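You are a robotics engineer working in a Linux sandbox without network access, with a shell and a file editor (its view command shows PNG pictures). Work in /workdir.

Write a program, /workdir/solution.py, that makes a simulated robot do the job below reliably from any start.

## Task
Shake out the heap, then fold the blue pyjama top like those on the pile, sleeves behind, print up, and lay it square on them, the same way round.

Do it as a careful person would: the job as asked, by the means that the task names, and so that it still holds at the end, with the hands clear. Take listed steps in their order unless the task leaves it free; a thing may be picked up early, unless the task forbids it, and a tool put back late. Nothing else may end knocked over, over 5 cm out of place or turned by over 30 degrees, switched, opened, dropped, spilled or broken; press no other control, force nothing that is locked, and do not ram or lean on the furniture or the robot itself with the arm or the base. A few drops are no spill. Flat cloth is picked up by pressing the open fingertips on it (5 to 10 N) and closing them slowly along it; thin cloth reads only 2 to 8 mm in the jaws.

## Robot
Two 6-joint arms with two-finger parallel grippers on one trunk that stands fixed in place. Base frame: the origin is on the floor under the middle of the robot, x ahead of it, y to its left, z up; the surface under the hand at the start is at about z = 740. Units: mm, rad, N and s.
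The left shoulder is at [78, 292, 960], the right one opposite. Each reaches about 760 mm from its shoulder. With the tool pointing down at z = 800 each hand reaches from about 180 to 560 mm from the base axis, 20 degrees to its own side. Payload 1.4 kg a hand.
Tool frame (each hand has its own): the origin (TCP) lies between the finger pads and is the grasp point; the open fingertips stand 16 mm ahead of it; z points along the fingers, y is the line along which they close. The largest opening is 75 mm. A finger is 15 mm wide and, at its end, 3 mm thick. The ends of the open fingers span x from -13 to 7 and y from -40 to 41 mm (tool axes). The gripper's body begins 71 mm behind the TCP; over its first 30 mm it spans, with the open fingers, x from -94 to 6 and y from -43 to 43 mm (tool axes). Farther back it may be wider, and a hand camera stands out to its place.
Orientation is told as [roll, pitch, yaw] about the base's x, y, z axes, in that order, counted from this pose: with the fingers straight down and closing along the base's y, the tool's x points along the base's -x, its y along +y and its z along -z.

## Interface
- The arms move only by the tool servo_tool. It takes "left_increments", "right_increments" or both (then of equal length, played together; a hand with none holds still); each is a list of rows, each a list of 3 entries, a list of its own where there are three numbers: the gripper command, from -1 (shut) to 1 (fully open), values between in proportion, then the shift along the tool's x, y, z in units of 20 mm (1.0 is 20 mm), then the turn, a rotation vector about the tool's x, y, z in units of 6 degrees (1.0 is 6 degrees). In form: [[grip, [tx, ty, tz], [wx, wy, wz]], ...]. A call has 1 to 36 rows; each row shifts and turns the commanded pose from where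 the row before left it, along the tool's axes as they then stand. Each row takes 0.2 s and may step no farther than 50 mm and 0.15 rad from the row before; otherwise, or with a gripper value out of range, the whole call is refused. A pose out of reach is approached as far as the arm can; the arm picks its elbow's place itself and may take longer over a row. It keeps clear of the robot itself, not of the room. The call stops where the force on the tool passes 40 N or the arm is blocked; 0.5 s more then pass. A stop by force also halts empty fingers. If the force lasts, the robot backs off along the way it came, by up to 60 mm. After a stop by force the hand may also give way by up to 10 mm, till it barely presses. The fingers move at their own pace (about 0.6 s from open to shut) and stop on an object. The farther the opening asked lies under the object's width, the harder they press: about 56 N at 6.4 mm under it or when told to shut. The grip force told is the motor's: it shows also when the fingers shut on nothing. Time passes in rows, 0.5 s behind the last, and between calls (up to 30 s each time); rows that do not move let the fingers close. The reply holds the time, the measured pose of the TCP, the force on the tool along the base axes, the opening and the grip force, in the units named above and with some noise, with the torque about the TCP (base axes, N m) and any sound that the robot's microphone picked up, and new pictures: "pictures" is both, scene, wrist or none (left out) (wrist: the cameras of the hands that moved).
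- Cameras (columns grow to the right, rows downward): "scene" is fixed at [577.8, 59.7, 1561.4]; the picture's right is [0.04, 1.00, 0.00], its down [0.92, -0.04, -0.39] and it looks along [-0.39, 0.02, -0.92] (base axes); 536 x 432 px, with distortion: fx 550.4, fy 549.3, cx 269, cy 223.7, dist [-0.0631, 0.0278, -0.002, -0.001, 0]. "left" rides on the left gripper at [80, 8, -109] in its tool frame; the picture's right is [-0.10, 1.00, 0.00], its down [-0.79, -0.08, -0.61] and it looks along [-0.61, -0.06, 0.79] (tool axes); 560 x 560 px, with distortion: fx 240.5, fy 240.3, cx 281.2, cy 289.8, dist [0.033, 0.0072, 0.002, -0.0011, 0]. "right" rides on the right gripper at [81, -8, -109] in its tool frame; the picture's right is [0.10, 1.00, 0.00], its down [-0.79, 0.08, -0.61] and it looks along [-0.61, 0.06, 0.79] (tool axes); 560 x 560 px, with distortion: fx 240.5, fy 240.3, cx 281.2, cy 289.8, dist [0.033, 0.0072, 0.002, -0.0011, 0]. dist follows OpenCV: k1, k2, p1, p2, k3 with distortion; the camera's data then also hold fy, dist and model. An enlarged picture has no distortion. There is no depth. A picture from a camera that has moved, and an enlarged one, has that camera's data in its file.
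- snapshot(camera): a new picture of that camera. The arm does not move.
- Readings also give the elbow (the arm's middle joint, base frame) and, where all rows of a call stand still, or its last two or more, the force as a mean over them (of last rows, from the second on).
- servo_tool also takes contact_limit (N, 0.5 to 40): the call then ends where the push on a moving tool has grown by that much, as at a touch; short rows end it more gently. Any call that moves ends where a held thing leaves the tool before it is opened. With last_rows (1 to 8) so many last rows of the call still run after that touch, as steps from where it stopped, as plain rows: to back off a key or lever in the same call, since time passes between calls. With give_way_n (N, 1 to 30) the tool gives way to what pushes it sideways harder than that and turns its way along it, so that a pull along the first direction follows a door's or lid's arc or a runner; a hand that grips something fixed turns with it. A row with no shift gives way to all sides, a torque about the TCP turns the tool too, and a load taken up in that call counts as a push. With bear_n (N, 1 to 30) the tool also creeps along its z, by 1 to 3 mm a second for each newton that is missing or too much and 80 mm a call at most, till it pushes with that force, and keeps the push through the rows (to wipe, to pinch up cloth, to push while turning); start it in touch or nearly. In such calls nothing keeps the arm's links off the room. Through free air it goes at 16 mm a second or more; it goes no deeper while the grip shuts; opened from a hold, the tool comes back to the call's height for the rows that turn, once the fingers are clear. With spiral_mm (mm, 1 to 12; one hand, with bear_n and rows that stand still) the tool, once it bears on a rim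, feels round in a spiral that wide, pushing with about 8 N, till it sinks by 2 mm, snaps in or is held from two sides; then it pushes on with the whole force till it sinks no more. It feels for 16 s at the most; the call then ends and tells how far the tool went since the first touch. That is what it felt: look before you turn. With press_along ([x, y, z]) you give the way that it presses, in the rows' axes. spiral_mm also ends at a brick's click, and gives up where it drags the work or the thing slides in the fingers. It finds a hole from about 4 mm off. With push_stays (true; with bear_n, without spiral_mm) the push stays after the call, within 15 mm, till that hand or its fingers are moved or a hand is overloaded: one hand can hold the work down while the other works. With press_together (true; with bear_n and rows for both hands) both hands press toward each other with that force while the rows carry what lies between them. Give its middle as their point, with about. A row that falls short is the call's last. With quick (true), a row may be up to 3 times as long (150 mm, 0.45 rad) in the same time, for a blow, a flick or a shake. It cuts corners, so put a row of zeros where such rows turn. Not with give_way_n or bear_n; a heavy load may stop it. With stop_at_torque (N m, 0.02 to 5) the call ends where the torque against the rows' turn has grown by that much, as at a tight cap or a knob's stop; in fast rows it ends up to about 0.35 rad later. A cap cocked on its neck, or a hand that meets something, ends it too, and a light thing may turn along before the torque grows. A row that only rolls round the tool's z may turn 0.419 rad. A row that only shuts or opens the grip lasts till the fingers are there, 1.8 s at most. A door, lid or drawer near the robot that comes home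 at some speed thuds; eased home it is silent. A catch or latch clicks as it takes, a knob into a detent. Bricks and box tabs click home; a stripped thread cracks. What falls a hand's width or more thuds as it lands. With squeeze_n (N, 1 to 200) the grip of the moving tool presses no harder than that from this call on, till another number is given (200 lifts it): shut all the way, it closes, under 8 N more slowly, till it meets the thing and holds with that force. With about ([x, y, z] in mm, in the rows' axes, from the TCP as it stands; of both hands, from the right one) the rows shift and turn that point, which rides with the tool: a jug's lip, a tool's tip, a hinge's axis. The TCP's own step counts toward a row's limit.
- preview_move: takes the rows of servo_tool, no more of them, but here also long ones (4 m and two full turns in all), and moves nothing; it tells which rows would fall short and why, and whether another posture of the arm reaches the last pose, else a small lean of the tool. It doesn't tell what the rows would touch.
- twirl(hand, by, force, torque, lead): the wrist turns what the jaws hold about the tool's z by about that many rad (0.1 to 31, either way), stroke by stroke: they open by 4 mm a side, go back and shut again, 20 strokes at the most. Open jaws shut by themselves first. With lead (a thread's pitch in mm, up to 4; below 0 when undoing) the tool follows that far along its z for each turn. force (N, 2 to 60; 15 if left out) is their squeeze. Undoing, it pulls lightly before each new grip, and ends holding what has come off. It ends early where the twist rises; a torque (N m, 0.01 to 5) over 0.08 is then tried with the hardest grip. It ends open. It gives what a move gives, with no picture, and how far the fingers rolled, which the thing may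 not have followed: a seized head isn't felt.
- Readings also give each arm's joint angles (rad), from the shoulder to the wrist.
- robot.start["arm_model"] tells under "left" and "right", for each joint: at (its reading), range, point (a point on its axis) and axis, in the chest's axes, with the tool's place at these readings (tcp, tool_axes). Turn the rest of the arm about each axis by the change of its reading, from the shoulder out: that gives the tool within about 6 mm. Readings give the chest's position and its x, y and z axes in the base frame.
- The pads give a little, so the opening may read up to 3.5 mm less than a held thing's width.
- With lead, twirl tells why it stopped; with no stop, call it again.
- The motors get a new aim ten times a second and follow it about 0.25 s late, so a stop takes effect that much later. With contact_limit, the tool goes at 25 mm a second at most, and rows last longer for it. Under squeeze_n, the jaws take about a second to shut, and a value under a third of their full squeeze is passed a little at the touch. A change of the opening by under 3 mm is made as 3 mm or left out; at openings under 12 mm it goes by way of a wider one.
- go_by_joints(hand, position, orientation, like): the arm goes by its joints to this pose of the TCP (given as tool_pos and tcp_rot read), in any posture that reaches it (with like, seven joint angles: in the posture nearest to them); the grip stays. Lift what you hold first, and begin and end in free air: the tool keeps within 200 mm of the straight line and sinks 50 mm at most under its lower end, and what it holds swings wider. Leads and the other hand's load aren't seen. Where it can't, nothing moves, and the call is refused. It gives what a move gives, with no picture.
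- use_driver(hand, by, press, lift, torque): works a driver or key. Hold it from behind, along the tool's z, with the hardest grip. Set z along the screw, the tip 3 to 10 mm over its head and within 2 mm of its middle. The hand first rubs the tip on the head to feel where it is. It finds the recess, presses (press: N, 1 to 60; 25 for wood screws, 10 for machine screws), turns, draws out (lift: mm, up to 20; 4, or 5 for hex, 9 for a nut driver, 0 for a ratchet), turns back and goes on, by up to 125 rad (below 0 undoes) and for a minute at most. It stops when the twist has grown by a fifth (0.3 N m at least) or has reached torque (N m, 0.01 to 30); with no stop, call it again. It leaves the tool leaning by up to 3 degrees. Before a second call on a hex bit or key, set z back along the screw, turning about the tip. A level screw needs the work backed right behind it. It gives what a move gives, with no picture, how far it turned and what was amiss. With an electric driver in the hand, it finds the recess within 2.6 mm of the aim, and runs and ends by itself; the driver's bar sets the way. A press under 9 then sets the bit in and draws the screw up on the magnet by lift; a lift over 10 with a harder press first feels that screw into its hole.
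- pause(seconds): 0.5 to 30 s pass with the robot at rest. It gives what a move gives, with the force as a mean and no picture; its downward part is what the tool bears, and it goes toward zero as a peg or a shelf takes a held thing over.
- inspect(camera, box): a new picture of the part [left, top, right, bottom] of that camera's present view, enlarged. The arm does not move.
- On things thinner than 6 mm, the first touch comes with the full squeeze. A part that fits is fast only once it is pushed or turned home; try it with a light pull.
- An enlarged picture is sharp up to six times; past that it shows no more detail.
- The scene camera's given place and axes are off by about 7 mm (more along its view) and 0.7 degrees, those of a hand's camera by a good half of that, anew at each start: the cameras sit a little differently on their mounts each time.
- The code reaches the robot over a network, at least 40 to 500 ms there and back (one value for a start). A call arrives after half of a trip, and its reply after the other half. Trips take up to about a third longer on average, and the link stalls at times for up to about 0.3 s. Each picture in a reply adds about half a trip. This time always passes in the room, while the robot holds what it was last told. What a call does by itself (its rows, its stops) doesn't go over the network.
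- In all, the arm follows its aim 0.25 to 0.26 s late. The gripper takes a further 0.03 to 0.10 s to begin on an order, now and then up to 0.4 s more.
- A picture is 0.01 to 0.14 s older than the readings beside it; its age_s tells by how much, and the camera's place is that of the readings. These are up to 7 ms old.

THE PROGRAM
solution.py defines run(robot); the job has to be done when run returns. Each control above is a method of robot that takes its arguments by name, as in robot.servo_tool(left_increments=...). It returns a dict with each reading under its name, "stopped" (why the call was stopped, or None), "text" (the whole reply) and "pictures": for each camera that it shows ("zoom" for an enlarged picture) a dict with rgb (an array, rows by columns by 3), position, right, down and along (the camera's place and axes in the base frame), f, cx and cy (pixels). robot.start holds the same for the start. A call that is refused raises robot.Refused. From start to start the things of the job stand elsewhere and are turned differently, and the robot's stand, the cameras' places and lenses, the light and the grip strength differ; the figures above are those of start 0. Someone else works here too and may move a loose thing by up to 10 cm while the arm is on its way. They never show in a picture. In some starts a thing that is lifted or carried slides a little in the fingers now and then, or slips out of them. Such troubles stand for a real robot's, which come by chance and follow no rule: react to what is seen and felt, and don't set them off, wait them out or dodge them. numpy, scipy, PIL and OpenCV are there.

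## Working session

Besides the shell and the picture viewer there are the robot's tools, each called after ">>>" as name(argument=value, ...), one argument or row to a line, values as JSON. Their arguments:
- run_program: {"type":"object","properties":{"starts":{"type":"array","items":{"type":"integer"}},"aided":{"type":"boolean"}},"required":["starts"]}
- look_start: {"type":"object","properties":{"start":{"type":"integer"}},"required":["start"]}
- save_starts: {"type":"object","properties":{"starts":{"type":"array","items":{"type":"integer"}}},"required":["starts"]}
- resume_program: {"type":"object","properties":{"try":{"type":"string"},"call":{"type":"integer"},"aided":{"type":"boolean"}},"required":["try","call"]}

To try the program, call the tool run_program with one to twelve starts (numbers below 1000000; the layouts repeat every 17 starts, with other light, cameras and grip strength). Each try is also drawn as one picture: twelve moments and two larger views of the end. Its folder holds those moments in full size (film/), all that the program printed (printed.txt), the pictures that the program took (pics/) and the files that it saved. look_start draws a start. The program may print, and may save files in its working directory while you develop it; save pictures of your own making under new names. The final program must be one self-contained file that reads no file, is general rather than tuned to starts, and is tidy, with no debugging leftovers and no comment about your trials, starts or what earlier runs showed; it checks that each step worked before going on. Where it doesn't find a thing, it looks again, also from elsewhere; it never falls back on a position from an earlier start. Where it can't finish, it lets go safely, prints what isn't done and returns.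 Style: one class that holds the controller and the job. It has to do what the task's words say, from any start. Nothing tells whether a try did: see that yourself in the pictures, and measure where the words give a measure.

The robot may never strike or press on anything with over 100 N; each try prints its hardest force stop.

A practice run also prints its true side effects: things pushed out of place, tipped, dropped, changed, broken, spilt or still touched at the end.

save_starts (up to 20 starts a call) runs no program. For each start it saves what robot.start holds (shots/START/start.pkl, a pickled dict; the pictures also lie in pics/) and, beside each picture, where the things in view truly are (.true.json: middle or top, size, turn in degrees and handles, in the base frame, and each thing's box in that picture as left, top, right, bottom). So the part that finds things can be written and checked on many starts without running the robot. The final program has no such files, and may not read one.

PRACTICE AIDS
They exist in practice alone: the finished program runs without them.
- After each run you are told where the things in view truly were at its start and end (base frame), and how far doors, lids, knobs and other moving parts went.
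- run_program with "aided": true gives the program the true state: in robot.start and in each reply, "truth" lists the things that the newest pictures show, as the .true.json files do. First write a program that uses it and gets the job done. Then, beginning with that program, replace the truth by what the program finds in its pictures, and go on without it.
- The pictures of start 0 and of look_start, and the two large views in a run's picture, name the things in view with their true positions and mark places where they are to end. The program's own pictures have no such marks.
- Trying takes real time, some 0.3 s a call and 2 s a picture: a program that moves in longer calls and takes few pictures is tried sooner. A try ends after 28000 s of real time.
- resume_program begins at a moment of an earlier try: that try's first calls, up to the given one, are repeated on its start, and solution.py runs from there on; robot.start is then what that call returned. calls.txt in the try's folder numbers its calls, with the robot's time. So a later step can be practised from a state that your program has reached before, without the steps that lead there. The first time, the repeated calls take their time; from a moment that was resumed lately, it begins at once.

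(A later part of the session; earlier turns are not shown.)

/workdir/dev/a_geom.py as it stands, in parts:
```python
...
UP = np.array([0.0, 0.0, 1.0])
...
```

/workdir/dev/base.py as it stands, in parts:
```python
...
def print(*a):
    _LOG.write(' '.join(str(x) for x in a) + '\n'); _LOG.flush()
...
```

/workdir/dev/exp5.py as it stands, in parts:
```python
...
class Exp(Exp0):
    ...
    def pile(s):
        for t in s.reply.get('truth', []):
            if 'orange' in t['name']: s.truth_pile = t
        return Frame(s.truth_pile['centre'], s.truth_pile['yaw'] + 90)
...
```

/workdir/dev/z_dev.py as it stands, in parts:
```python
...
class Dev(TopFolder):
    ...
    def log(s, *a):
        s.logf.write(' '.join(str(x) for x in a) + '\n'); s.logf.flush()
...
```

```bash
cd /workdir; cat dev/st.py; for s in 3 5 11 14 15 20 22 28 8 13 4 6; do echo "== $s"; grep -E "^fold|UNREACH|least gap|\['|^held|SCORE|^push|^strip|^size|drawn" runs/019_start$s/log.txt | cut -c1-260; done
```

```text
exec(open('/workdir/dev/off.py').read())
# usage: st.py run 'starts|*' 'name[:i],...' [res] [cols]   (i = index among the dumps of that name)
run=sys.argv[1]; starts=sys.argv[2].split(',') if sys.argv[2]!='*' else sorted([d.split('start')[1] for d in glob.glob(f'runs/{run}_start*')],key=lambda k:int(k.split('_')[0])); names=sys.argv[3].split(','); res=float(sys.argv[4]) if len(sys.argv)>4 else 2
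ims=[]
for k in starts:
    for n in names:
        n,_,i=n.partition(':'); fs=sorted(glob.glob(f'runs/{run}_start{k}/[0-9]*_{n}.pkl'))
        if i: fs=fs[int(i):][:1]
        if not fs: ims.append(np.zeros((10,10,3),np.uint8)); continue
        for f in fs:
            s,d=revive(f); F=Frame(*d['frame']); sr,tr,z,k_=((-70,300),(-185,185),785,.711) if n in('end','pile') else ((200,720),(-260,260),744,1) if n=='flap' else ((-60,310),(-185,185),750,.711) if n=='hem' else ((-50,470),(-260,260),744,1)
            g=Frame(F.origin,F.heading,sr,tr,res*k_); P=g.points(z); acc=0; W=0
            for v in d['views']:
                u,w=s.project(v,P); ok=cv2.remap((~s.colours(v)[2]).astype(np.uint8),u,w,cv2.INTER_NEAREST)*1e9/np.linalg.norm(P-v['position'],axis=-1)**3; ok=(ok/10)**16+1e-60*(u>0)
                acc=acc+cv2.remap(v['rgb'],u,w,cv2.INTER_CUBIC)*ok[...,None]; W=W+ok
            im=((acc/np.maximum(W,1e-90)[...,None]).clip(0,2)**0.8*235).clip(0,255).astype(np.uint8)
            c=lambda a,b:(int((b-tr[0])/g.cell),int((a-sr[0])/g.cell))
            if n!='flap': cv2.rectangle(im,c(0,-95),c(229,95),(255,60,60),1)
            ims.append(label(im[::-1,::-1],f'{k} {os.path.basename(f)[:-4]}'))
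save('tmp/a.png',grid(ims,int(sys.argv[5]) if len(sys.argv)>5 else 6))
== 3
held {'left': array([-8.8,  4.7]), 'right': array([-0.1, -3. ])}
held {'left': array([0.2, 7.7]), 'right': array([ 4.7, -6.6])}
t 82.2 real 441 ['left hand out of reach, approached as far as the arm can: row 15 (row 15: the arm would meet the other arm; short by 23.0 mm and 0.017 rad)'] | l [658 112 802] e[-369   17  294] F[-3  1 -4] g31.9 | r [404 179 803] e[-2 -6  2] F[-2 -6  1] g31.
fold {'left': [[402.0, 125.0], [402.0, 53.0]], 'right': [[142.0, 177.0], [142.0, 7.0]]} held {} closing/tilt/level {'left': (77, 50, 0), 'right': (-70, 45, 0)} 52.65302983403487
t 86.5 real 450 ['left hand out of reach, approached as far as the arm can: row 1 (row 1: the arm would meet the other arm; short by 6.0 mm and 0.017 rad)'] | l [ 250  157 1110] e[ 29 -20  35] F[-1 -1 -1] g28.9 | r [ 251 -155 1110] e[ 151  332 -251] F[ 1  1 -1
UNREACH {'right': ((np.float64(112.00000000000006), np.float64(-198.0)), (np.float64(112.00000000000006), np.float64(20.0)), 90, 30), 'left': ((108.86524822695033, np.float64(-194.0)), (108.86524822695033, np.float64(10.0)), None, 0)}
t 88.3 real 455 ['left hand out of reach, approached as far as the arm can: row 1 (row 1: the arm would meet the other arm; short by 26.0 mm and 0.035 rad)'] | l [ 250  157 1110] e[ 29 -20  35] F[ 1 -1  3] g28.9 | r [ 251 -155 1110] e[ 151  332 -250] F[ 2  2 -
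strip -73.99999999999997 154.00000000000003 -214.00000000000003 194.00000000000003 top 10.000000000000021
fold {'left': [[470.0, 128.0], [-6.0, 83.0]], 'right': [[408.0, -48.0], [56.0, -93.0]]} held {} closing/tilt/level {'left': (-81, 53, -18), 'right': (-89, 42, 0)} 96.05403871191115
drawn True
size [   4. -190.] [428. 196.] 404.00000000000006 -154.0 150.00000000000006
held {'left': array([5.5, 4.4]), 'right': array([14.5, -7.4])} 237.599649188145
t 143.4 real 615 ['stopped in row 13 (right hand): the held thing left the tool; the commanded pose is now the measured one'] | l [ 535  129 1076] e[  0   0 -14] F[1 0 1] g3.4 | r [ 512 -142 1076] e[-1  0  2] F[0 0 1] g0.0
SCORE corners [[102, 75], [155, 226], [49, 321], [-113, 162]] neck [  1. 298.] top 818.0 own [[-73, 158], [106, 92], [68, 110], [135, 171]]
push [ 426. -269.] -3.0 -> [ 375. -511.] -31.0 cpu 0.1 [4, 4, 4, 4, 4]
SCORE corners [[104, 94], [116, 247], [-21, 312], [-127, 138]] neck [-59. 281.] top 807.0 own [[-87, 143], [103, 113], [60, 122], [109, 198]]
== 5
held {'left': array([-12.3,   6.4]), 'right': array([1.3, 2.4])}
held {'left': array([2.7, 4.4]), 'right': array([6.5, 2.6])}
t 79.1 real 385 ['left hand out of reach, approached as far as the arm can: row 14 (row 14: the arm would meet the other arm; short by 40.0 mm and 0.035 rad)'] | l [639 115 803] e[-368   22  292] F[-3  1 -4] g31.7 | r [368 159 803] e[3 0 5] F[-1 -6  0] g31.7
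fold {'left': [[404.0, 136.0], [404.0, 42.0]], 'right': [[129.0, 178.0], [129.0, 6.0]]} held {} closing/tilt/level {'left': (79, 45, 0), 'right': (-68, 37, 0)} 57.465667390744386
t 88.4 real 400 ['left hand out of reach, approached as far as the arm can: row 8 (row 8: the arm would meet the other arm; short by 30.0 mm and 0.0 rad)'] | r [ 640 -158  803] e[-131   47  166] F[-9 -3 -3] g31.7 | l [ 361 -176  804] e[  1 130 190] F[-5  8 -4]
fold {'right': [[412.0, -132.0], [412.0, -46.0]], 'left': [[129.0, -168.0], [129.0, -16.0]]} held {} closing/tilt/level {'right': (-75, 39, 0), 'left': (47, 30, 0)} 51.56744693200693
strip -156.00000000000003 154.0 -184.0 196.0 top 14.000000000000002
fold {'left': [[408.0, 128.0], [64.0, 135.0]], 'right': [[414.0, -130.0], [58.0, -123.0]]} held {'left': array([ 4. , 12.1]), 'right': array([3.8, 1.5])} closing/tilt/level {'left': (86, 35, 0), 'right': (-87, 31, 0)} 157.274416792105
least gap 176.59018871900219
drawn True
size [   4. -176.] [208. 192.] 200.0 -152.0 192.0
held {} 173.88947577846386
== 11
held {'left': array([-14.8,   3.6]), 'right': array([ 8.4, -0.4])}
held {'left': array([-1.1,  2.7]), 'right': array([ 9.9, -4. ])}
t 79.5 real 400 ['the right forearm leant on something, up to 9 N'] | l [657 121 803] e[-5  3  3] F[-8  1  0] g31.9 | r [461 139 802] e[-1 -3  1] F[-2 -4  0] g31.7
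fold {'left': [[413.0, 130.0], [413.0, 48.0]], 'right': [[220.0, 146.0], [220.0, 32.0]]} held {'left': array([2. , 1.7]), 'right': array([-0. ,  6.9])} closing/tilt/level {'left': (68, 41, 0), 'right': (88, 50, 0)} 44.1605512611997
least gap 43.19220056868697
t 90.4 real 491 ['left hand out of reach, approached as far as the arm can: row 5 (row 5: the arm would meet the other arm; short by 27.0 mm and 0.017 rad)'] | l [ 247  153 1110] e[ 305 -120 -137] F[ 7 -3  2] g24.9 | r [ 243 -163 1110] e[ 209  195 -280] F[ 0  
t 91.6 real 492 ['right hand out of reach, approached as far as the arm can: row 1 (row 1: the arm would meet the other arm; short by 44.0 mm and 0.052 rad)'] | r [ 290 -300 1090] e[ 161  332 -260] F[ 0  0 -2] g25.1
t 92.9 real 495 ['left hand out of reach, approached as far as the arm can: row 1 (row 1: the arm would meet the other arm; short by 41.0 mm and 0.122 rad)'] | l [433 125 804] e[117 -91 168] F[ 2  0 -2] g31.9
fold {'left': [[183.0, 132.0], [131.0, -4.0]]} held {} closing/tilt/level {'left': (89, 7, 0)} False
fold {'right': [[412.0, -128.0], [412.0, -50.0]], 'left': [[220.0, -134.0], [220.0, -44.0]]} held {'right': array([ 6.1, -4.9]), 'left': array([-3.1, -3.4])} closing/tilt/level {'right': (-70, 32, 0), 'left': (29, 47, 0)} 44.57570540819563
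least gap 43.30305077221351
t 113.4 real 564 ['stopped in row 4 (left hand): the held thing left the tool; the commanded pose is now the measured one'] | r [661 -75 772] e[ -4 -54  14] F[0 0 0] g2.0 | l [455 -46 773] e[  2 -73  23] F[ 2 -2 -1] g0.0
fold {'right': [[154.0, -166.0], [147.0, -16.0]]} held {'right': array([ 4.3, -7.3])} closing/tilt/level {'right': (-89, 7, 0)} False
least gap 311.2456372596032
strip -103.99999999999999 88.00000000000006 -88.0 130.00000000000003 top 33.999999999999964
fold {'left': [[420.0, 62.0], [92.0, 86.0]], 'right': [[406.0, -78.0], [106.0, -54.0]]} held {'left': array([2.7, 5.1]), 'right': array([ 4.3, -7.1])} closing/tilt/level {'left': (82, 43, 0), 'right': (-84, 36, 0)} 44.402420602381326
least gap 60.041796540761965
drawn True
size [ 14. -90.] [224. 140.] 212.52000000000046 -89.99999999999999 130.00000000000003
held {'right': array([14.1, -3.1])} 49.90363935152371
== 14
held {'left': array([-15.8,  -0. ]), 'right': array([-0.8,  0.7])}
held {'left': array([0.3, 6. ]), 'right': array([ 5.7, -2.5])}
t 77.5 real 406 ['left hand out of reach, approached as far as the arm can: row 14 (row 14: the arm would meet the other arm; short by 14.0 mm and 0.017 rad)'] | l [641 122 803] e[-350    7  292] F[-4  2 -5] g32.4 | r [374 156 803] e[ 1 -3  3] F[-2 -4  1] g32.
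fold {'left': [[403.0, 136.0], [403.0, 42.0]], 'right': [[135.0, 178.0], [135.0, 6.0]]} held {} closing/tilt/level {'left': (81, 44, 0), 'right': (-72, 38, 0)} 57.850053868652935
t 80.3 real 412 ['right hand out of reach, approached as far as the arm can: row 1 (row 1: the arm would meet the other arm; short by 12.0 mm and 0.017 rad)', 'stopped in row 2 (left hand): the arm was blocked (arm near the other arm); the commanded pose is no
fold {'right': [[400.0, -122.0], [400.0, -56.0]], 'left': [[170.0, 6.0], [170.0, -190.0]]} held {'right': array([0., 0.]), 'left': array([0., 0.])} closing/tilt/level {'right': (-86, 31, 1), 'left': (49, 10, 0)} 42.58242642340255
least gap 38.26774868017527
strip -132.00000000000003 13.999999999999988 -227.99999999999997 15.999999999999995 top 51.99999999999998
fold {'left': [[366.0, -12.0], [182.0, -59.0]], 'right': [[394.0, -106.0], [154.0, -153.0]]} held {'left': array([3. , 5.5]), 'right': array([-0.8,  1.5])} closing/tilt/level {'left': (64, 50, 0), 'right': (-59, 40, 1)} 42.76623289943137
least gap 44.005833713380355
drawn True
size [  30. -174.] [260.  74.] 255.99999999999997 -164.0 59.99999999999999
held {'left': array([3.7, 7.3])} 60.35789984572932
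== 15
held {'left': array([-2. ,  1.9]), 'right': array([-21.2,  -7.4])}
held {'left': array([6.1, 9.7]), 'right': array([12.2, -9.9])}
t 71.3 real 334 ['left hand out of reach, approached as far as the arm can: row 14 (row 14: the arm would meet the other arm; short by 26.0 mm and 0.035 rad)'] | l [634 119 803] e[-347   12  290] F[-2  0 -2] g40.3 | r [377 175 803] e[-1 -4  4] F[ -6 -10   1] g
fold {'left': [[398.0, 120.0], [398.0, 58.0]], 'right': [[137.0, 174.0], [137.0, 10.0]]} held {} closing/tilt/level {'left': (80, 43, 0), 'right': (-62, 39, 0)} 59.29969844521855
t 74.8 real 341 ['left hand out of reach, approached as far as the arm can: row 1 (row 1: the arm would meet the other arm; short by 24.0 mm and 0.052 rad)'] | l [ 238  163 1110] e[ 47 -29  47] F[ 3 -2  3] g30.2 | r [ 240 -157 1110] e[ 137  329 -251] F[ 2  1 -
fold {'right': [[238.0, -130.0], [238.0, -48.0]], 'left': [[144.0, -172.0], [144.0, -12.0]]} held {'right': array([16.2, -9.2]), 'left': array([ 1.4, -3.6])} closing/tilt/level {'right': (40, 7, -2), 'left': (53, 27, 2)} 39.70073330104252
least gap 43.287585307716185
strip -123.99999999999997 126.00000000000006 -73.99999999999999 188.00000000000003 top 36.000000000000036
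fold {'left': [[392.0, 100.0], [124.0, 153.0]], 'right': [[366.0, -98.0], [150.0, -45.0]]} held {'left': array([ 6.6, 15.5]), 'right': array([  4.9, -20.5])} closing/tilt/level {'left': (87, 32, 0), 'right': (-87, 25, 0)} 83.84028832728939
least gap 132.2134732203236
drawn True
size [ 18. -68.] [224. 204.] 214.0 -67.99999999999999 196.00000000000003
held {'left': array([23.1, -2.6]), 'right': array([-4. ,  1.7])} 93.89634916969851
SCORE corners [[61, -113], [150, 164], [-107, 114], [-99, -122]] neck [-59. 101.] top 830.0 own [[-92, 102], [-92, -120], [-55, 14], [109, 153]]
push [ 423. -251.] -11.0 -> [ 409. -653.] -13.0 cpu 0.0 [4, 4, 4, 4, 4]
SCORE corners [[64, -113], [144, 166], [-109, 106], [-95, -107]] neck [-58.  92.] top 830.0 own [[-91, 101], [-88, -112], [-53, 13], [105, 149]]
push [ 414. -631.] -15.0 -> [ 409. -653.] -13.0 cpu 0.3 [24, 24, 24, 24, 24]
SCORE corners [[64, -113], [144, 167], [-112, 105], [-94, -108]] neck [-59.  94.] top 830.0 own [[-96, 99], [-88, -113], [-55, 11], [104, 152]]
push [ 414. -637.] -15.0 -> [ 409. -653.] -13.0 cpu 0.1 [24, 24, 24, 24, 24]
SCORE corners [[64, -113], [145, 165], [-111, 104], [-88, -117]] neck [-59.  95.] top 830.0 own [[-96, 99], [-87, -112], [-54, 11], [105, 151]]
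push [ 413. -638.] -15.0 -> [ 409. -653.] -13.0 cpu 0.1 [24, 24, 24, 24, 24]
SCORE corners [[64, -113], [145, 165], [-112, 104], [-88, -116]] neck [-59.  94.] top 830.0 own [[-96, 100], [-88, -112], [-55, 11], [105, 152]]
== 20
held {'left': array([-8.9,  6.7]), 'right': array([ 0.2, -3.1])}
held {'left': array([2.1, 6.1]), 'right': array([  2.9, -12.2])}
fold {'left': [[142.0, 183.0], [142.0, 1.0]]} held {'left': array([-2.7,  6.8])} closing/tilt/level {'left': (89, 7, 0)} False
least gap 286.65978320767846
fold {'left': [[406.0, 126.0], [406.0, 52.0]], 'right': [[240.0, 140.0], [240.0, 38.0]]} held {} closing/tilt/level {'left': (61, 34, 0), 'right': (-34, 50, 0)} 44.54354032187997
fold {'right': [[129.0, -164.0], [129.0, -20.0]]} held {'right': array([ 2.5, -5.1])} closing/tilt/level {'right': (-89, 7, 0)} False
least gap 306.69896074374196
fold {'right': [[402.0, -128.0], [402.0, -50.0]], 'left': [[240.0, -126.0], [240.0, -52.0]]} held {'right': array([  6.2, -11.9])} closing/tilt/level {'right': (-65, 32, 0), 'left': (37, 48, 0)} 44.50132230054514
strip -158.00000000000006 113.99999999999999 -82.00000000000001 77.99999999999999 top 14.000000000000021
fold {'left': [[408.0, 88.0], [64.0, 108.0]], 'right': [[378.0, -132.0], [94.0, -112.0]]} held {'left': array([ 4.1, 15.1])} closing/tilt/level {'left': (85, 37, 0), 'right': (-88, 27, 0)} 115.81877560930633
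drawn True
size [   4. -154.] [422. 108.] 408.0 -154.00000000000003 107.99999999999999
held {'left': array([ 3.8, 17.5]), 'right': array([  3.1, -16.3])} 109.95890646844654
t 208.3 real 953 ['left hand out of reach, approached as far as the arm can: row 3 (row 3: the arm would meet the other arm; short by 5.0 mm and 0.0 rad)', 'right hand out of reach, approached as far as the arm can: row 3 (row 3: the arm would meet the other a
SCORE corners [[4, -102], [105, 138], [-126, 144], [-137, -114]] neck [ -5. 159.] top 815.0 own [[-86, 115], [-137, -114], [-64, 73], [54, 137]]
push [ 425. -283.] -31.0 -> [ 376. -510.] -31.0 cpu 0.1 [4, 4, 4, 4, 4]
SCORE corners [[6, -99], [95, 149], [-128, 144], [-134, -107]] neck [-10. 155.] top 814.0 own [[-89, 108], [-134, -107], [-65, 75], [51, 140]]
== 22
held {'left': array([-15.1,   4.3]), 'right': array([1.4, 3.1])}
held {'left': array([1.2, 3.1]), 'right': array([ 5.7, -0.6])}
fold {'left': [[411.0, 130.0], [411.0, 48.0]], 'right': [[200.0, 139.0], [200.0, 39.0]]} held {'left': array([2.4, 7. ]), 'right': array([-0.1, 10.6])} closing/tilt/level {'left': (85, 40, 0), 'right': (-90, 50, 0)} 44.5256827542964
least gap 43.26273945353485
fold {'left': [[136.0, 108.0], [129.0, 6.0]]} held {'left': array([-3.2,  9.8])} closing/tilt/level {'left': (88, 7, 0)} False
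least gap 279.31863875221245
fold {'right': [[410.0, -126.0], [410.0, -52.0]], 'left': [[200.0, -136.0], [200.0, -42.0]]} held {'right': array([ 3.3, -1.7]), 'left': array([-10.2, -10.1])} closing/tilt/level {'right': (-73, 32, 1), 'left': (39, 47, 0)} 48.05335585983154
least gap 43.20241807326178
fold {'right': [[145.0, -118.0], [140.0, -10.0]]} held {'right': array([1.1, 0.9])} closing/tilt/level {'right': (-88, 7, 0)} False
least gap 303.6599084154019
strip -82.0 64.0 -64.0 78.0 top 22.000000000000007
fold {'left': [[414.0, 38.0], [74.0, 53.0]], 'right': [[420.0, -56.0], [68.0, -41.0]]} held {'left': array([ 7. , 11.9]), 'right': array([ 2.5, -1. ])} closing/tilt/level {'left': (69, 43, -1), 'right': (-49, 50, 0)} 42.69804091044301
least gap 44.32483067054429
drawn True
size [  6. -80.] [226.  92.] 222.0 -79.99999999999999 92.00000000000001
held {'right': array([ 1., -0.])} 44.6853367061446
== 28
held {'left': array([-15.8,   2.8]), 'right': array([ 3.8, -0.4])}
held {'left': array([0.3, 6. ]), 'right': array([ 9.6, -2.3])}
t 70.6 real 346 ['the right forearm leant on something, up to 7 N'] | l [655 118 802] e[-2 -1  7] F[ 4 -2  0] g32.1 | r [379 167 803] e[-1 -3  0] F[-1 -3  0] g31.9
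fold {'left': [[410.0, 128.0], [410.0, 50.0]], 'right': [[133.0, 181.0], [133.0, 3.0]]} held {'left': array([ 4.8, 11.2]), 'right': array([2.2, 3.9])} closing/tilt/level {'left': (74, 48, 0), 'right': (-74, 40, 0)} 52.12975990986325
least gap 37.4062523079519
t 94.2 real 484 ['right hand out of reach, approached as far as the arm can: row 14 (row 14: the arm would meet the other arm; short by 16.0 mm and 0.017 rad)'] | r [ 642 -151  803] e[-344    9  291] F[-3 -1 -4] g32.3 | l [ 381 -179  803] e[-2  3  5] F[-3  5  
fold {'right': [[400.0, -136.0], [400.0, -42.0]], 'left': [[137.0, -174.0], [137.0, -10.0]]} held {} closing/tilt/level {'right': (-84, 41, 0), 'left': (63, 37, 0)} 54.3388483758352
t 97.2 real 489 ['left hand out of reach, approached as far as the arm can: row 1 (row 1: the arm would meet the other arm; short by 39.0 mm and 0.017 rad)', 'right hand out of reach, approached as far as the arm can: row 1 (row 1: the arm would meet the other
strip -152.00000000000006 55.99999999999998 -210.00000000000003 86.0 top 44.000000000000014
fold {'left': [[416.0, 30.0], [116.0, 23.0]], 'right': [[432.0, -126.0], [100.0, -133.0]]} held {'right': array([1.9, 0.5])} closing/tilt/level {'left': (89, 49, 0), 'right': (89, 40, 0)} 48.76190781677401
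drawn True
size [   8. -204.] [448.  82.] 426.00000000000006 -156.00000000000006 79.99999999999999
held {'left': array([1.4, 5.3]), 'right': array([ 6.5, -1.2])} 104.30412709352606
SCORE corners [[-108, -113], [130, 27], [165, 153], [-109, 127]] neck [112. 126.] top 811.0 own [[-104, 85], [-54, -89], [36, 12], [118, 130]]
push [ 432. -287.] 28.0 -> [ 456. -610.] 27.0 cpu 0.1 [24, 24, 24, 24, 24]
SCORE corners [[-106, -113], [120, 24], [175, 161], [-130, 119]] neck [119. 137.] top 811.0 own [[-130, 88], [-54, -89], [34, 15], [111, 141]]
== 8
held {'left': array([-7.1, -2. ]), 'right': array([3.4, 1.8])}
held {'left': array([0.6, 2. ]), 'right': array([ 2.6, -2.1])}
fold {'left': [[404.0, 128.0], [404.0, 50.0]], 'right': [[220.0, 145.0], [220.0, 33.0]]} held {'left': array([ 1.7, -0.9]), 'right': array([-7.7,  6.5])} closing/tilt/level {'left': (65, 36, 0), 'right': (-38, 50, 0)} 44.66669681606804
least gap 44.00719370200811
fold {'left': [[157.0, 110.0], [153.0, 5.0]]} held {'left': array([0.7, 2. ])} closing/tilt/level {'left': (88, 7, 0)} False
least gap 287.4282696216298
fold {'right': [[392.0, -140.0], [392.0, -38.0]], 'left': [[220.0, -146.0], [220.0, -32.0]]} held {'right': array([-2.9,  6.9])} closing/tilt/level {'right': (-63, 36, 1), 'left': (29, 50, 0)} 43.70516739936433
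fold {'right': [[129.0, -162.0], [125.0, -22.0]]} held {'right': array([ 1.1, -0.1])} closing/tilt/level {'right': (-89, 7, 0)} False
least gap 317.0423346543977
strip -160.0 70.00000000000001 -82.00000000000001 60.0 top 26.000000000000014
fold {'left': [[428.0, 44.0], [68.0, 76.0]], 'right': [[382.0, -134.0], [114.0, -102.0]]} held {'left': array([3.5, 8.5]), 'right': array([ 2.9, -2.6])} closing/tilt/level {'left': (75, 50, 0), 'right': (-87, 33, 0)} 90.38128446650109
least gap 103.58520884917863
drawn True
size [   6. -140.] [206. 128.] 198.00000000000003 -115.99999999999999 80.00000000000001
held {} 44.86042647195191
== 13
held {'left': array([0.5, 6.9]), 'right': array([-6.3, -2.7])}
held {'left': array([ 7.9, 10.1]), 'right': array([ 2.5, -3.2])}
t 76.4 real 376 ['left hand out of reach, approached as far as the arm can: row 15 (row 15: the arm would meet the other arm; short by 34.0 mm and 0.035 rad)'] | l [641 119 802] e[-363   15  296] F[ 1 -2  4] g31.6 | r [376 194 803] e[-2  0  8] F[-1 -4  0] g31.
fold {'left': [[406.0, 126.0], [406.0, 52.0]], 'right': [[136.0, 201.0], [136.0, -17.0]]} held {} closing/tilt/level {'left': (78, 47, 0), 'right': (-58, 40, 0)} 55.62854575190539
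t 79.8 real 383 ['left hand out of reach, approached as far as the arm can: row 1 (row 1: the arm would meet the other arm; short by 6.0 mm and 0.017 rad)'] | l [ 240  158 1110] e[ 30 -17  36] F[ 3 -3  6] g31.6 | r [ 238 -162 1110] e[ 135  354 -250] F[ 1  0 -2
t 84.4 real 390 ['left hand out of reach, approached as far as the arm can: row 16 (row 16: the arm would meet the other arm; short by 4.0 mm and 0.0 rad)'] | r [ 442 -133  804] e[2 4 4] F[ 4  2 -1] g31.9 | l [ 351 -214  804] e[ 14 153 207] F[-5  8 -5] g31.6
fold {'right': [[208.0, -132.0], [208.0, -46.0]], 'left': [[123.0, -220.0], [123.0, 36.0]]} held {} closing/tilt/level {'right': (70, 13, -1), 'left': (55, 35, 1)} 39.71990014147639
strip -149.99999999999997 146.00000000000006 -238.0 220.00000000000003 top 23.999999999999975
fold {'left': [[414.0, 120.0], [78.0, 118.0]], 'right': [[408.0, -124.0], [84.0, -126.0]]} held {'right': array([ 3.7, -8.8])} closing/tilt/level {'left': (86, 36, 0), 'right': (-87, 31, 0)} 142.57164628786717
drawn True
size [  16. -216.] [440. 210.] 419.9999999999999 -161.99999999999997 128.00000000000006
held {'left': array([7.4, 6.7]), 'right': array([ 18. , -10.1])} 227.1455979497527
SCORE corners [[-92, -134], [46, -96], [166, 181], [-120, 149]] neck [ 85. 142.] top 813.0 own [[-68, 141], [-78, -133], [12, 43], [132, 162]]
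push [ 427. -270.] 18.0 -> [ 501. -613.] 22.0 cpu 0.1 [24, 24, 24, 24, 24]
SCORE corners [[-91, -134], [39, -103], [170, 180], [-117, 155]] neck [ 87. 145.] top 812.0 own [[-66, 142], [-78, -133], [12, 44], [135, 165]]
== 4
held {'left': array([-4.1,  1.9]), 'right': array([ 3.4, -0.6])}
held {'left': array([-0.4,  0.9]), 'right': array([ 2.1, -7.1])}
fold {'left': [[407.0, 130.0], [407.0, 48.0]], 'right': [[240.0, 152.0], [240.0, 26.0]]} held {'left': array([2.4, 0.8]), 'right': array([-1.2,  2.1])} closing/tilt/level {'left': (59, 32, -1), 'right': (-36, 50, 0)} 42.979332743953634
least gap 43.36254138848784
fold {'left': [[170.0, 120.0], [161.0, 4.0]]} held {'left': array([-0.5,  4. ])} closing/tilt/level {'left': (88, 7, 0)} False
least gap 294.23587476139926
fold {'right': [[402.0, -148.0], [402.0, -30.0]], 'left': [[240.0, -142.0], [240.0, -36.0]]} held {'right': array([  7.8, -10.9]), 'left': array([-7.9, -5.6])} closing/tilt/level {'right': (-63, 34, 0), 'left': (25, 49, 0)} 44.70130694532885
least gap 14.391956676186823
t 125.7 real 616 ['right hand out of reach, approached as far as the arm can: row 4 (row 4: the arm would meet the other arm; short by 33.0 mm and 0.017 rad)'] | l [ 247  157 1110] e[ 219 -167 -283] F[ 0  0 -3] g24.5 | r [ 246 -159 1110] e[ 337  142 -168] F[6 
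t 127.0 real 617 ['left hand out of reach, approached as far as the arm can: row 1 (row 1: the arm would meet the other arm; short by 43.0 mm and 0.105 rad)'] | l [ 290  300 1090] e[ 176 -311 -263] F[ 0  0 -3] g24.5
t 128.2 real 619 ['right hand out of reach, approached as far as the arm can: row 1 (row 1: the arm would meet the other arm; short by 37.0 mm and 0.122 rad)'] | r [ 382 -151  804] e[201 135 139] F[5 3 1] g31.8
fold {'right': [[126.0, -146.0], [129.0, -24.0]]} held {} closing/tilt/level {'right': (-89, 7, 0)} False
t 129.9 real 621 ['right hand out of reach, approached as far as the arm can: row 1 (row 1: the arm would meet the other arm; short by 32.0 mm and 0.035 rad)'] | r [ 582  -17 1012] e[ -2  -1 -71] F[ 3  1 -1] g31.8
strip -94.00000000000001 73.99999999999999 -134.00000000000003 78.0 top 30.000000000000007
fold {'left': [[440.0, 48.0], [64.0, 32.0]], 'right': [[406.0, -68.0], [98.0, -84.0]]} held {'left': array([5. , 2.7]), 'right': array([ 5. , -5.7])} closing/tilt/level {'left': (66, 46, 0), 'right': (-76, 40, 0)} 43.39755170385729
least gap 44.505356395997396
drawn True
size [  14. -144.] [218.  78.] 216.00000000000003 -120.0 78.0
held {'left': array([-14. ,   0.1]), 'right': array([ 4.9, -2. ])} 44.874964709263224
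SCORE corners [[16, -95], [54, 97], [-136, 87], [-137, -78]] neck [58. 72.] top 829.0 own [[55, 70], [16, -95], [-28, -105], [-101, -12]]
push [ 425. -280.] -26.0 -> [ 530.5 -352.1] -26.0 cpu 0.2 [18, 24, 24, 24, 24]
t 219.4 real 953 ['stopped in row 6 (right hand): the force on the tool passed its limit at 40 N (the readings are from after the stop); the commanded pose is now the measured one'] | r [ 399 -269  856] e[-34  20 -83] F[0 1 0] g74.9
SCORE corners [[17, -95], [59, 93], [-134, 89], [-142, -74]] neck [65. 69.] top 827.0 own [[57, 69], [17, -95], [-44, -133], [-99, -15]]
push [ 479. -317.] -25.0 -> [ 423. -600.] -26.0 cpu 0.1 [4, 4, 4, 4, 4]
SCORE corners [[17, -95], [58, 95], [-134, 90], [-142, -73]] neck [65. 67.] top 827.0 own [[58, 66], [17, -95], [-45, -134], [-99, -15]]
== 6
held {'left': array([-2.3,  3.4]), 'right': array([-3.4,  2. ])}
held {'left': array([0.6, 1.1]), 'right': array([2.8, 0.3])}
t 73.7 real 359 ['left hand out of reach, approached as far as the arm can: row 15 (row 15: the arm would meet the other arm; short by 10.0 mm and 0.017 rad)'] | l [657 109 802] e[-355   12  289] F[1 0 0] g31.7 | r [409 204 802] e[-2 -3  1] F[-3 -6  1] g31.9
fold {'left': [[407.0, 108.0], [407.0, 70.0]], 'right': [[149.0, 192.0], [149.0, -8.0]]} held {} closing/tilt/level {'left': (80, 50, 0), 'right': (-62, 46, 0)} 50.29889942456029
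t 83.8 real 373 ['right hand out of reach, approached as far as the arm can: row 14 (row 14: the arm would meet the other arm; short by 43.0 mm and 0.052 rad)'] | r [ 636 -139  803] e[-357    6  289] F[-2  0 -3] g31.9 | l [ 368 -160  804] e[5 1 7] F[-3  4  1] 
fold {'right': [[404.0, -136.0], [404.0, -42.0]], 'left': [[136.0, -186.0], [136.0, 2.0]]} held {} closing/tilt/level {'right': (-77, 39, 0), 'left': (64, 32, 1)} 53.29216110586843
strip -149.99999999999997 150.00000000000003 -204.0 210.0 top 17.999999999999996
fold {'left': [[394.0, 124.0], [86.0, 126.0]], 'right': [[406.0, -124.0], [74.0, -122.0]]} held {'left': array([0.7, 0.5]), 'right': array([ 1.7, -1. ])} closing/tilt/level {'left': (87, 34, 0), 'right': (-86, 33, 0)} 147.25507994275563
least gap 159.1302899948845
drawn True
size [   2. -158.] [208. 218.] 202.00000000000003 -146.0 208.00000000000003
held {'left': array([6.2, 7.5])} 206.6775959107402
```

```bash
cd /workdir; export OMP_NUM_THREADS=1; python3 dev/st.py 019 '3 5 11 14 15 20' 'flat,side:0,side:-1,hem:0,end:0' 2.2 5
```

```text
(no output)
```

```bash
cd /workdir; export OMP_NUM_THREADS=1; python3 dev/st.py 019 '22,4,8,11,20,28' 'flat,side,hem:0' 2.0 6
```

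```text
(no output)
```

View /workdir/tmp/a.png

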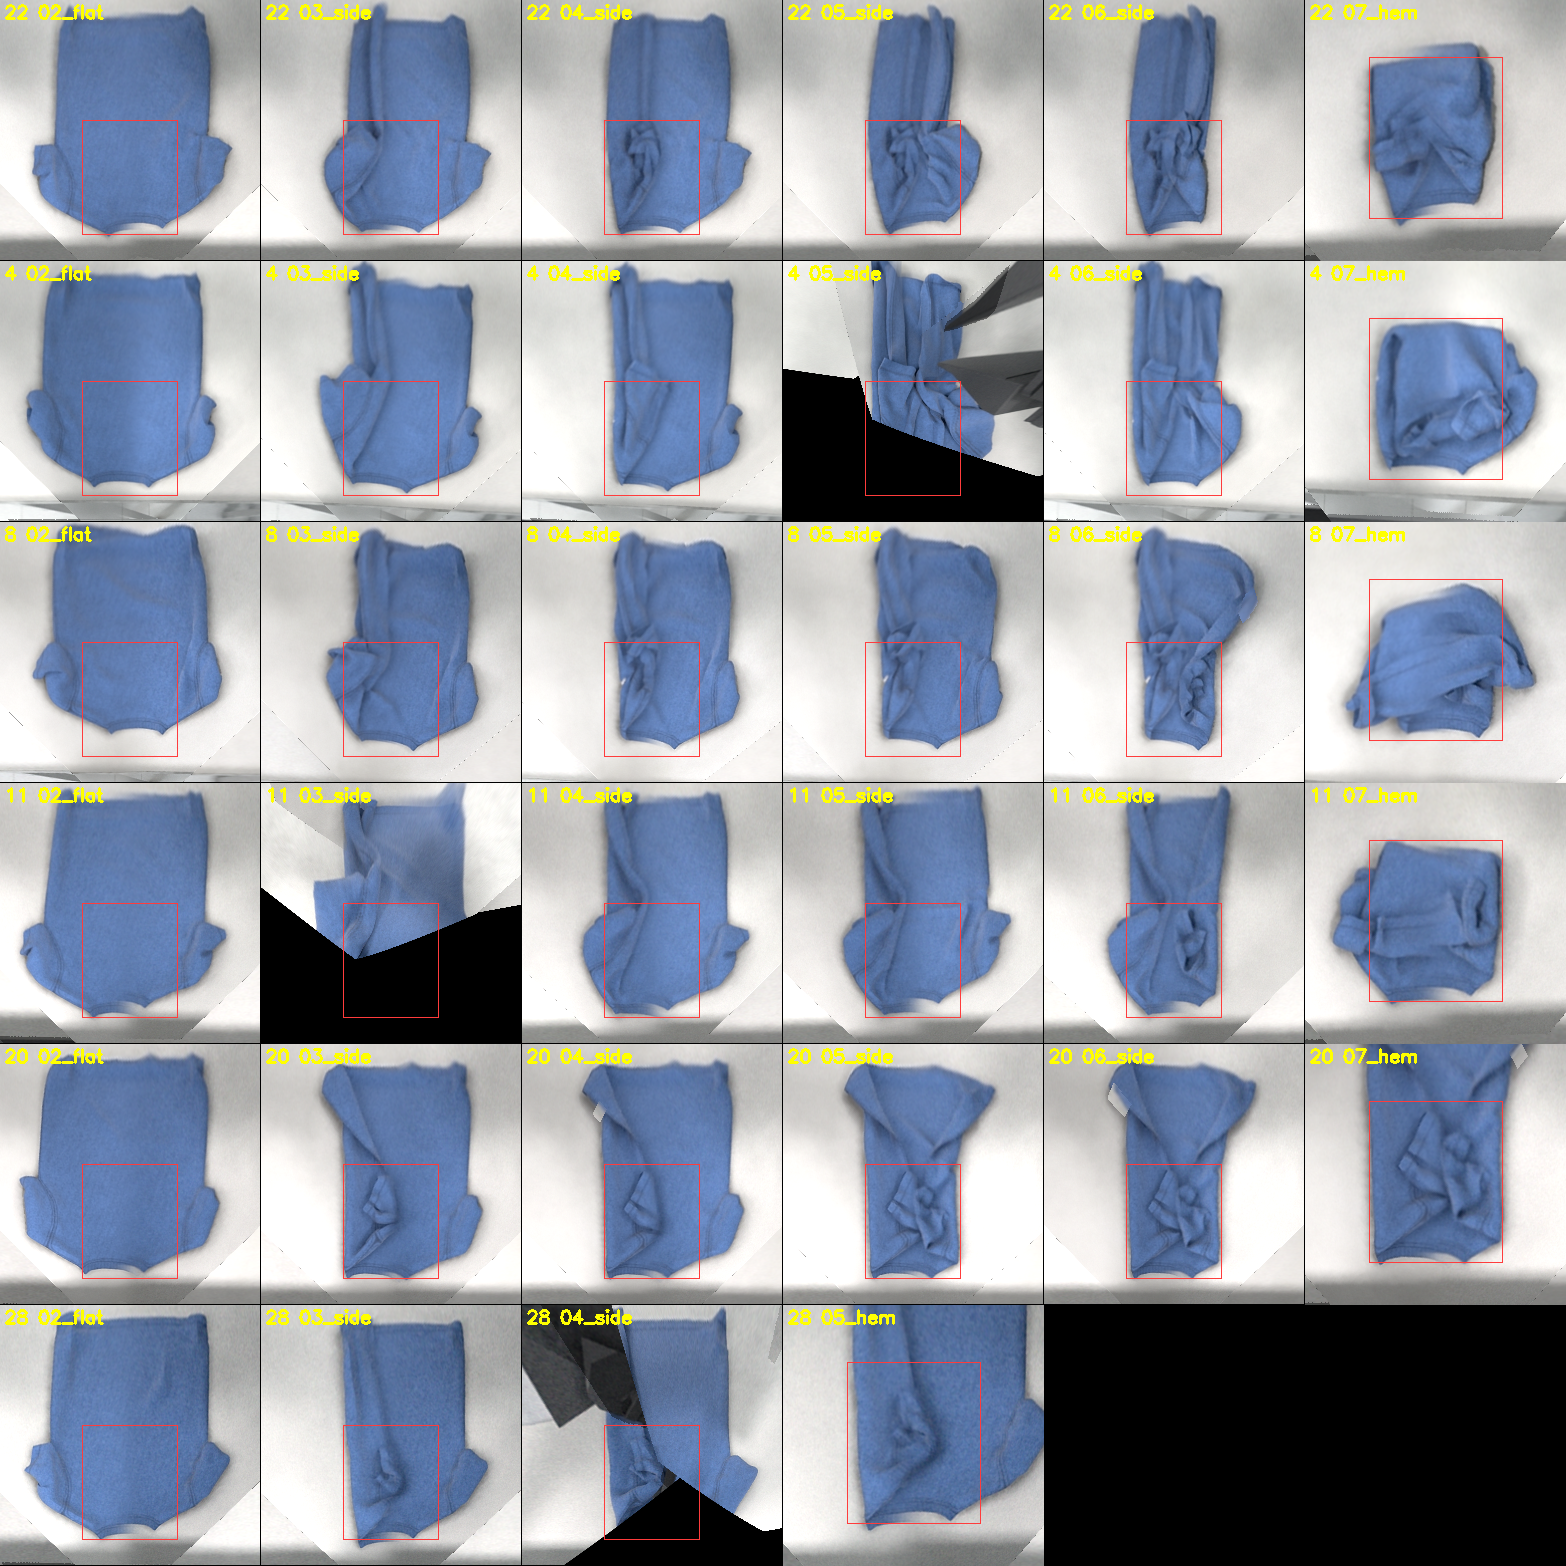

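```bash
cd /workdir
for s in 3 5 11 14 15 20 22 28 8 13 4 6; do python3 - $s <<'E'
import re,sys
L=open(f'runs/019_start{sys.argv[1]}/log.txt').read().split('\n')
for i,l in enumerate(L):
    if (l.startswith('held') or l.startswith('fold')) and L[i-1].startswith('t ') and "['" not in L[i-1]:
        m=re.search(r'closing/tilt/level (\{.*\})',l)
        print(sys.argv[1], l[:4], re.sub(r'\s+',' ',L[i-1].split('|',1)[1]), m.group(1) if m else '')
E
done | cut -c1-190
```

```text
3 held  l [269 200 747] e[10 0 11] F[-2 1 15] g2.3 | r [449 51 741] e[ 8 9 17] F[-1 0 4] g2.7 
3 held  l [560 114 747] e[ 6 -4 16] F[ 2 -2 5] g4.9 | r [ 550 -167 741] e[ 8 5 16] F[-3 0 5] g4.2 
3 fold  l [709 84 742] e[ 7 0 20] F[0 1 2] g0.0 | r [642 -72 746] e[-2 1 18] F[-6 -3 1] g0.0 {'left': (-81, 53, -18), 'right': (-89, 42, 0)}
3 held  l [653 142 736] e[14 -6 26] F[-6 1 4] g3.4 | r [ 645 -178 737] e[ 4 4 21] F[0 0 1] g1.5 
5 held  l [365 174 743] e[10 0 15] F[-3 1 9] g2.1 | r [487 -21 740] e[11 7 18] F[4 4 5] g3.6 
5 held  l [575 100 741] e[ 5 -6 21] F[-1 0 4] g2.9 | r [ 559 -166 741] e[ 6 6 17] F[-2 0 5] g2.9 
5 fold  l [643 122 755] e[ 3 -9 10] F[ 0 -2 1] g3.4 | r [ 635 -156 739] e[15 12 18] F[-1 -1 4] g3.6 {'left': (86, 35, 0), 'right': (-87, 31, 0)}
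5 held  l [435 171 743] e[ 4 -6 16] F[-2 1 9] g0.0 | r [ 425 -154 743] e[14 3 15] F[-2 -1 9] g0.0 
11 held  l [402 149 744] e[ 5 2 14] F[-3 2 9] g2.9 | r [498 -59 743] e[ 8 4 14] F[0 0 3] g5.1 
11 held  l [568 84 750] e[ 6 -6 13] F[ 1 -1 3] g2.9 | r [ 560 -180 741] e[ 6 7 16] F[1 2 4] g3.7 
11 fold  l [648 126 741] e[ 7 -1 19] F[-6 3 3] g2.9 | r [449 147 742] e[ 6 3 13] F[-1 -3 3] g2.0 {'left': (68, 41, 0), 'right': (88, 50, 0)}
11 fold  r [ 646 -160 738] e[ 4 8 21] F[-1 -1 1] g2.0 | l [ 446 -122 737] e[ 9 -6 27] F[-2 2 3] g1.1 {'right': (-70, 32, 0), 'left': (29, 47, 0)}
11 fold  r [ 396 -180 743] e[ 4 5 14] F[-1 1 8] g4.2 {'right': (-89, 7, 0)}
11 fold  l [652 60 750] e[ 3 -6 13] F[-3 0 2] g4.4 | r [ 637 -101 741] e[ 8 5 17] F[-2 0 3] g3.5 {'left': (82, 43, 0), 'right': (-84, 36, 0)}
11 held  l [454 112 742] e[ 0 -2 16] F[-4 1 6] g0.0 | r [466 -90 745] e[ 3 4 17] F[-2 -1 6] g3.3 
14 held  l [298 188 745] e[ 9 -2 12] F[-2 1 13] g2.0 | r [420 -5 743] e[ 9 6 17] F[0 0 5] g3.5 
14 held  l [568 99 745] e[ 7 -8 17] F[ 0 -1 4] g2.3 | r [ 559 -171 742] e[ 5 4 17] F[-3 -1 4] g2.7 
14 fold  r [ 636 -137 755] e[ 2 -3 6] F[-7 -2 2] g4.3 | l [413 -6 740] e[ 5 -3 22] F[-4 3 7] g1.6 {'right': (-86, 31, 1), 'left': (49, 10, 0)}
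14 fold  l [596 -9 740] e[ 7 -7 22] F[-3 1 5] g2.0 | r [ 624 -134 742] e[ 8 3 17] F[0 0 4] g2.7 {'left': (64, 50, 0), 'right': (-59, 40, 1)}
14 held  l [491 37 741] e[ 7 -7 23] F[-1 1 6] g3.5 | r [ 480 -163 744] e[ 2 2 13] F[-2 -1 6] g0.0 
15 held  l [372 245 744] e[12 -8 13] F[-1 0 10] g2.5 | r [393 26 754] e[4 1 8] F[-1 -2 2] g2.9 
15 held  l [516 171 740] e[ 7 -6 18] F[-4 1 5] g3.2 | r [ 558 -108 744] e[ 3 6 17] F[-5 -1 4] g2.2 
15 fold  r [ 493 -140 739] e[ 4 8 22] F[-2 0 4] g2.5 | l [ 370 -160 744] e[ 4 0 17] F[-2 4 5] g3.6 {'right': (40, 7, -2), 'left': (53, 27, 2)}
15 fold  l [630 112 744] e[ 3 0 15] F[-5 2 4] g4.7 | r [ 600 -123 750] e[ 1 7 19] F[1 2 2] g2.5 {'left': (87, 32, 0), 'right': (-87, 25, 0)}
15 held  l [480 184 746] e[-6 4 12] F[-3 2 6] g1.8 | r [437 -56 739] e[ 2 10 25] F[-3 0 5] g2.5 
20 held  l [266 200 745] e[14 -2 12] F[-1 1 16] g2.2 | r [451 55 744] e[ 7 7 15] F[-4 -3 3] g3.1 
20 held  l [539 102 740] e[ 6 -6 21] F[-3 0 6] g4.0 | r [ 567 -168 740] e[ 6 7 18] F[-5 0 4] g2.8 
20 fold  l [384 188 743] e[ 3 -7 16] F[-1 0 10] g4.7 {'left': (89, 7, 0)}
20 fold  l [648 145 745] e[ 7 -4 16] F[ 3 -1 2] g0.0 | r [474 113 738] e[ 3 6 16] F[-2 -2 4] g0.0 {'left': (61, 34, 0), 'right': (-34, 50, 0)}
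20 fold  r [ 377 -177 743] e[ 4 8 14] F[-3 0 9] g4.0 {'right': (-89, 7, 0)}
20 fold  r [ 642 -155 741] e[ 7 5 16] F[0 1 2] g1.6 | l [ 466 -116 738] e[ 4 -6 22] F[-4 4 7] g0.0 {'right': (-65, 32, 0), 'left': (37, 48, 0)}
20 fold  l [645 102 753] e[ 4 -5 12] F[-7 3 1] g4.3 | r [ 618 -152 753] e[2 4 8] F[-4 -2 1] g0.0 {'left': (85, 37, 0), 'right': (-88, 27, 0)}
20 held  l [636 101 755] e[ 3 -4 8] F[ 2 -1 1] g4.0 | r [ 632 -155 739] e[ 7 4 17] F[-2 0 3] g3.7 
22 held  l [366 177 744] e[ 9 -5 16] F[-3 1 8] g2.3 | r [492 -16 744] e[ 9 5 15] F[0 1 4] g3.1 
22 held  l [559 96 743] e[ 8 -8 19] F[ 4 -3 7] g2.0 | r [ 570 -174 741] e[ 6 6 16] F[3 2 5] g2.7 
22 fold  l [643 122 748] e[ 4 -4 15] F[-1 0 5] g2.7 | r [424 135 743] e[ 6 3 17] F[-2 -5 4] g2.0 {'left': (85, 40, 0), 'right': (-90, 50, 0)}
22 fold  l [375 105 742] e[ 2 -7 18] F[-3 0 9] g3.1 {'left': (88, 7, 0)}
22 fold  r [ 639 -154 740] e[ 5 4 17] F[-2 0 3] g3.9 | l [ 418 -140 738] e[ 9 -12 26] F[0 1 4] g1.6 {'right': (-73, 32, 1), 'left': (39, 47, 0)}
22 fold  r [ 384 -134 743] e[ 4 7 14] F[-2 0 8] g4.3 {'right': (-88, 7, 0)}
22 fold  l [649 41 751] e[ 1 -4 15] F[-8 3 3] g2.0 | r [647 -96 736] e[ 8 6 25] F[-4 -1 4] g1.6 {'left': (69, 43, -1), 'right': (-49, 50, 0)}
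22 held  l [467 72 741] e[ 3 -8 21] F[-4 1 6] g0.0 | r [462 -93 742] e[ 7 7 17] F[-3 0 7] g3.9 
28 held  l [395 147 743] e[11 -2 15] F[0 1 8] g2.6 | r [492 -63 741] e[ 8 5 15] F[6 4 3] g2.2 
28 held  l [573 99 744] e[ 9 -8 18] F[ 3 -2 5] g3.3 | r [ 546 -168 741] e[ 4 6 16] F[2 2 6] g3.1 
28 fold  l [646 134 737] e[11 -4 25] F[-4 1 4] g1.8 | r [369 166 738] e[ 8 8 21] F[0 0 4] g3.5 {'left': (74, 48, 0), 'right': (-74, 40, 0)}
28 fold  l [651 25 750] e[ 1 -6 21] F[-7 4 1] g0.0 | r [ 667 -136 745] e[ 4 -5 13] F[-3 0 3] g2.9 {'left': (89, 49, 0), 'right': (89, 40, 0)}
28 held  l [648 60 747] e[ 2 -7 21] F[-6 2 1] g5.5 | r [ 650 -154 740] e[ 6 -2 16] F[-6 -1 4] g2.9 
8 held  l [390 105 745] e[ 3 -2 14] F[-2 3 10] g2.1 | r [547 -41 743] e[ 8 3 18] F[-5 -5 4] g2.4 
8 held  l [546 95 741] e[ 9 -8 23] F[ 0 -1 6] g3.5 | r [ 533 -176 740] e[ 4 7 21] F[1 0 6] g2.1 
8 fold  l [653 131 755] e[ 4 -2 11] F[-1 0 2] g4.5 | r [459 118 739] e[10 8 21] F[ 0 -2 5] g3.1 {'left': (65, 36, 0), 'right': (-38, 50, 0)}
8 fold  l [418 99 741] e[ 2 -6 19] F[-1 0 8] g4.2 {'left': (88, 7, 0)}
8 fold  r [ 650 -147 753] e[ 4 0 11] F[-1 -1 2] g2.8 | l [ 475 -142 739] e[10 -8 26] F[-2 1 4] g0.0 {'right': (-63, 36, 1), 'left': (29, 50, 0)}
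8 fold  r [ 407 -183 747] e[-3 7 13] F[-2 1 11] g4.5 {'right': (-89, 7, 0)}
8 fold  l [677 55 753] e[ 5 -3 7] F[-5 1 4] g4.2 | r [ 648 -147 755] e[2 7 6] F[0 0 3] g3.5 {'left': (75, 50, 0), 'right': (-87, 33, 0)}
8 held  l [455 51 755] e[-2 0 5] F[-3 2 12] g0.0 | r [ 461 -125 748] e[-1 2 9] F[0 0 6] g0.0 
13 held  l [414 193 744] e[ 7 -3 11] F[-2 -1 7] g2.2 | r [509 -19 742] e[10 6 15] F[1 0 4] g3.6 
13 held  l [565 121 741] e[ 7 -7 17] F[-3 0 4] g2.5 | r [ 558 -143 743] e[ 7 6 14] F[2 1 5] g2.9 
13 fold  l [649 130 750] e[ 5 -6 15] F[-6 2 2] g0.0 | r [ 635 -143 740] e[ 0 1 17] F[-5 -1 3] g3.5 {'left': (86, 36, 0), 'right': (-87, 31, 0)}
13 held  l [654 131 738] e[ 7 -10 18] F[0 0 2] g3.2 | r [ 658 -181 740] e[ 0 -1 17] F[-4 -1 3] g2.0 
4 held  l [417 147 744] e[ 0 -1 12] F[-3 2 7] g1.4 | r [531 -31 742] e[11 3 16] F[-1 1 2] g2.4 
4 held  l [559 82 740] e[ 8 -8 21] F[-3 0 5] g3.5 | r [ 555 -182 740] e[ 4 7 17] F[-4 1 4] g2.8 
4 fold  l [638 150 739] e[ 5 -4 20] F[-2 0 3] g1.8 | r [466 132 737] e[ 9 4 19] F[-2 -2 3] g1.8 {'left': (59, 32, -1), 'right': (-36, 50, 0)}
4 fold  l [410 124 741] e[ 3 -9 15] F[-2 0 7] g3.8 {'left': (88, 7, 0)}
4 fold  r [ 650 -162 738] e[ 8 3 18] F[1 0 2] g1.8 | l [ 477 -124 738] e[ 9 -6 23] F[-2 2 3] g1.8 {'right': (-63, 34, 0), 'left': (25, 49, 0)}
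4 fold  l [669 74 737] e[ 8 -10 25] F[-5 1 2] g3.1 | r [647 -74 738] e[ 3 3 23] F[-2 0 2] g3.5 {'left': (66, 46, 0), 'right': (-76, 40, 0)}
4 held  l [437 70 739] e[ 9 -6 23] F[-2 2 6] g5.2 | r [ 467 -117 739] e[ 4 6 18] F[0 0 3] g1.8 
6 held  l [479 266 742] e[ 8 -3 16] F[ 1 -1 6] g2.6 | r [563 57 740] e[ 7 6 19] F[2 0 2] g1.9 
6 held  l [512 136 741] e[11 -6 20] F[1 0 6] g6.2 | r [ 573 -109 741] e[ 7 5 18] F[-2 -1 5] g1.9 
6 fold  l [641 129 747] e[ 9 -11 15] F[2 0 2] g4.8 | r [ 628 -133 739] e[13 15 21] F[-2 0 2] g3.1 {'left': (87, 34, 0), 'right': (-86, 33, 0)}
6 held  l [461 228 743] e[ 4 -9 14] F[-3 1 8] g1.9 | r [ 419 -126 739] e[42 8 50] F[-3 -2 19] g0.0 
```

```bash
cd /workdir; ls runs/019_start22/pics | head -40; cat dev/show.py
```

```text
000_left.json
000_left.png
000_right.json
000_right.png
000_scene.json
000_scene.png
001_left.json
001_left.png
001_right.json
001_right.png
002_left.json
002_left.png
002_right.json
002_right.png
004_left.json
004_left.png
004_right.json
004_right.png
005_left.json
005_left.png
005_right.json
005_right.png
022_left.json
022_left.png
022_right.json
022_right.png
023_left.json
023_left.png
023_right.json
023_right.png
031_scene.json
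031_scene.png
036_left.json
036_left.png
036_right.json
036_right.png
037_left.json
037_left.png
037_right.json
037_right.png
import sys; sys.path.insert(0,'dev')
from vis import *
# usage: show.py cols height pattern[:slice] ...
cols,h=int(sys.argv[1]),int(sys.argv[2]); sel=[]
for a in sys.argv[3:]:
    pat,_,sl=a.partition('@'); fs=sorted(glob.glob('runs/'+pat))
    if sl: fs=eval('np.atleast_1d(np.array(fs)[%s])'%sl)
    sel+=list(fs)
save('tmp/a.png',grid([label(cv2.imread(f)[...,::-1],f[9:].replace('/pics','').replace('.png','').replace('start','')) for f in sel],cols,h=h))
```

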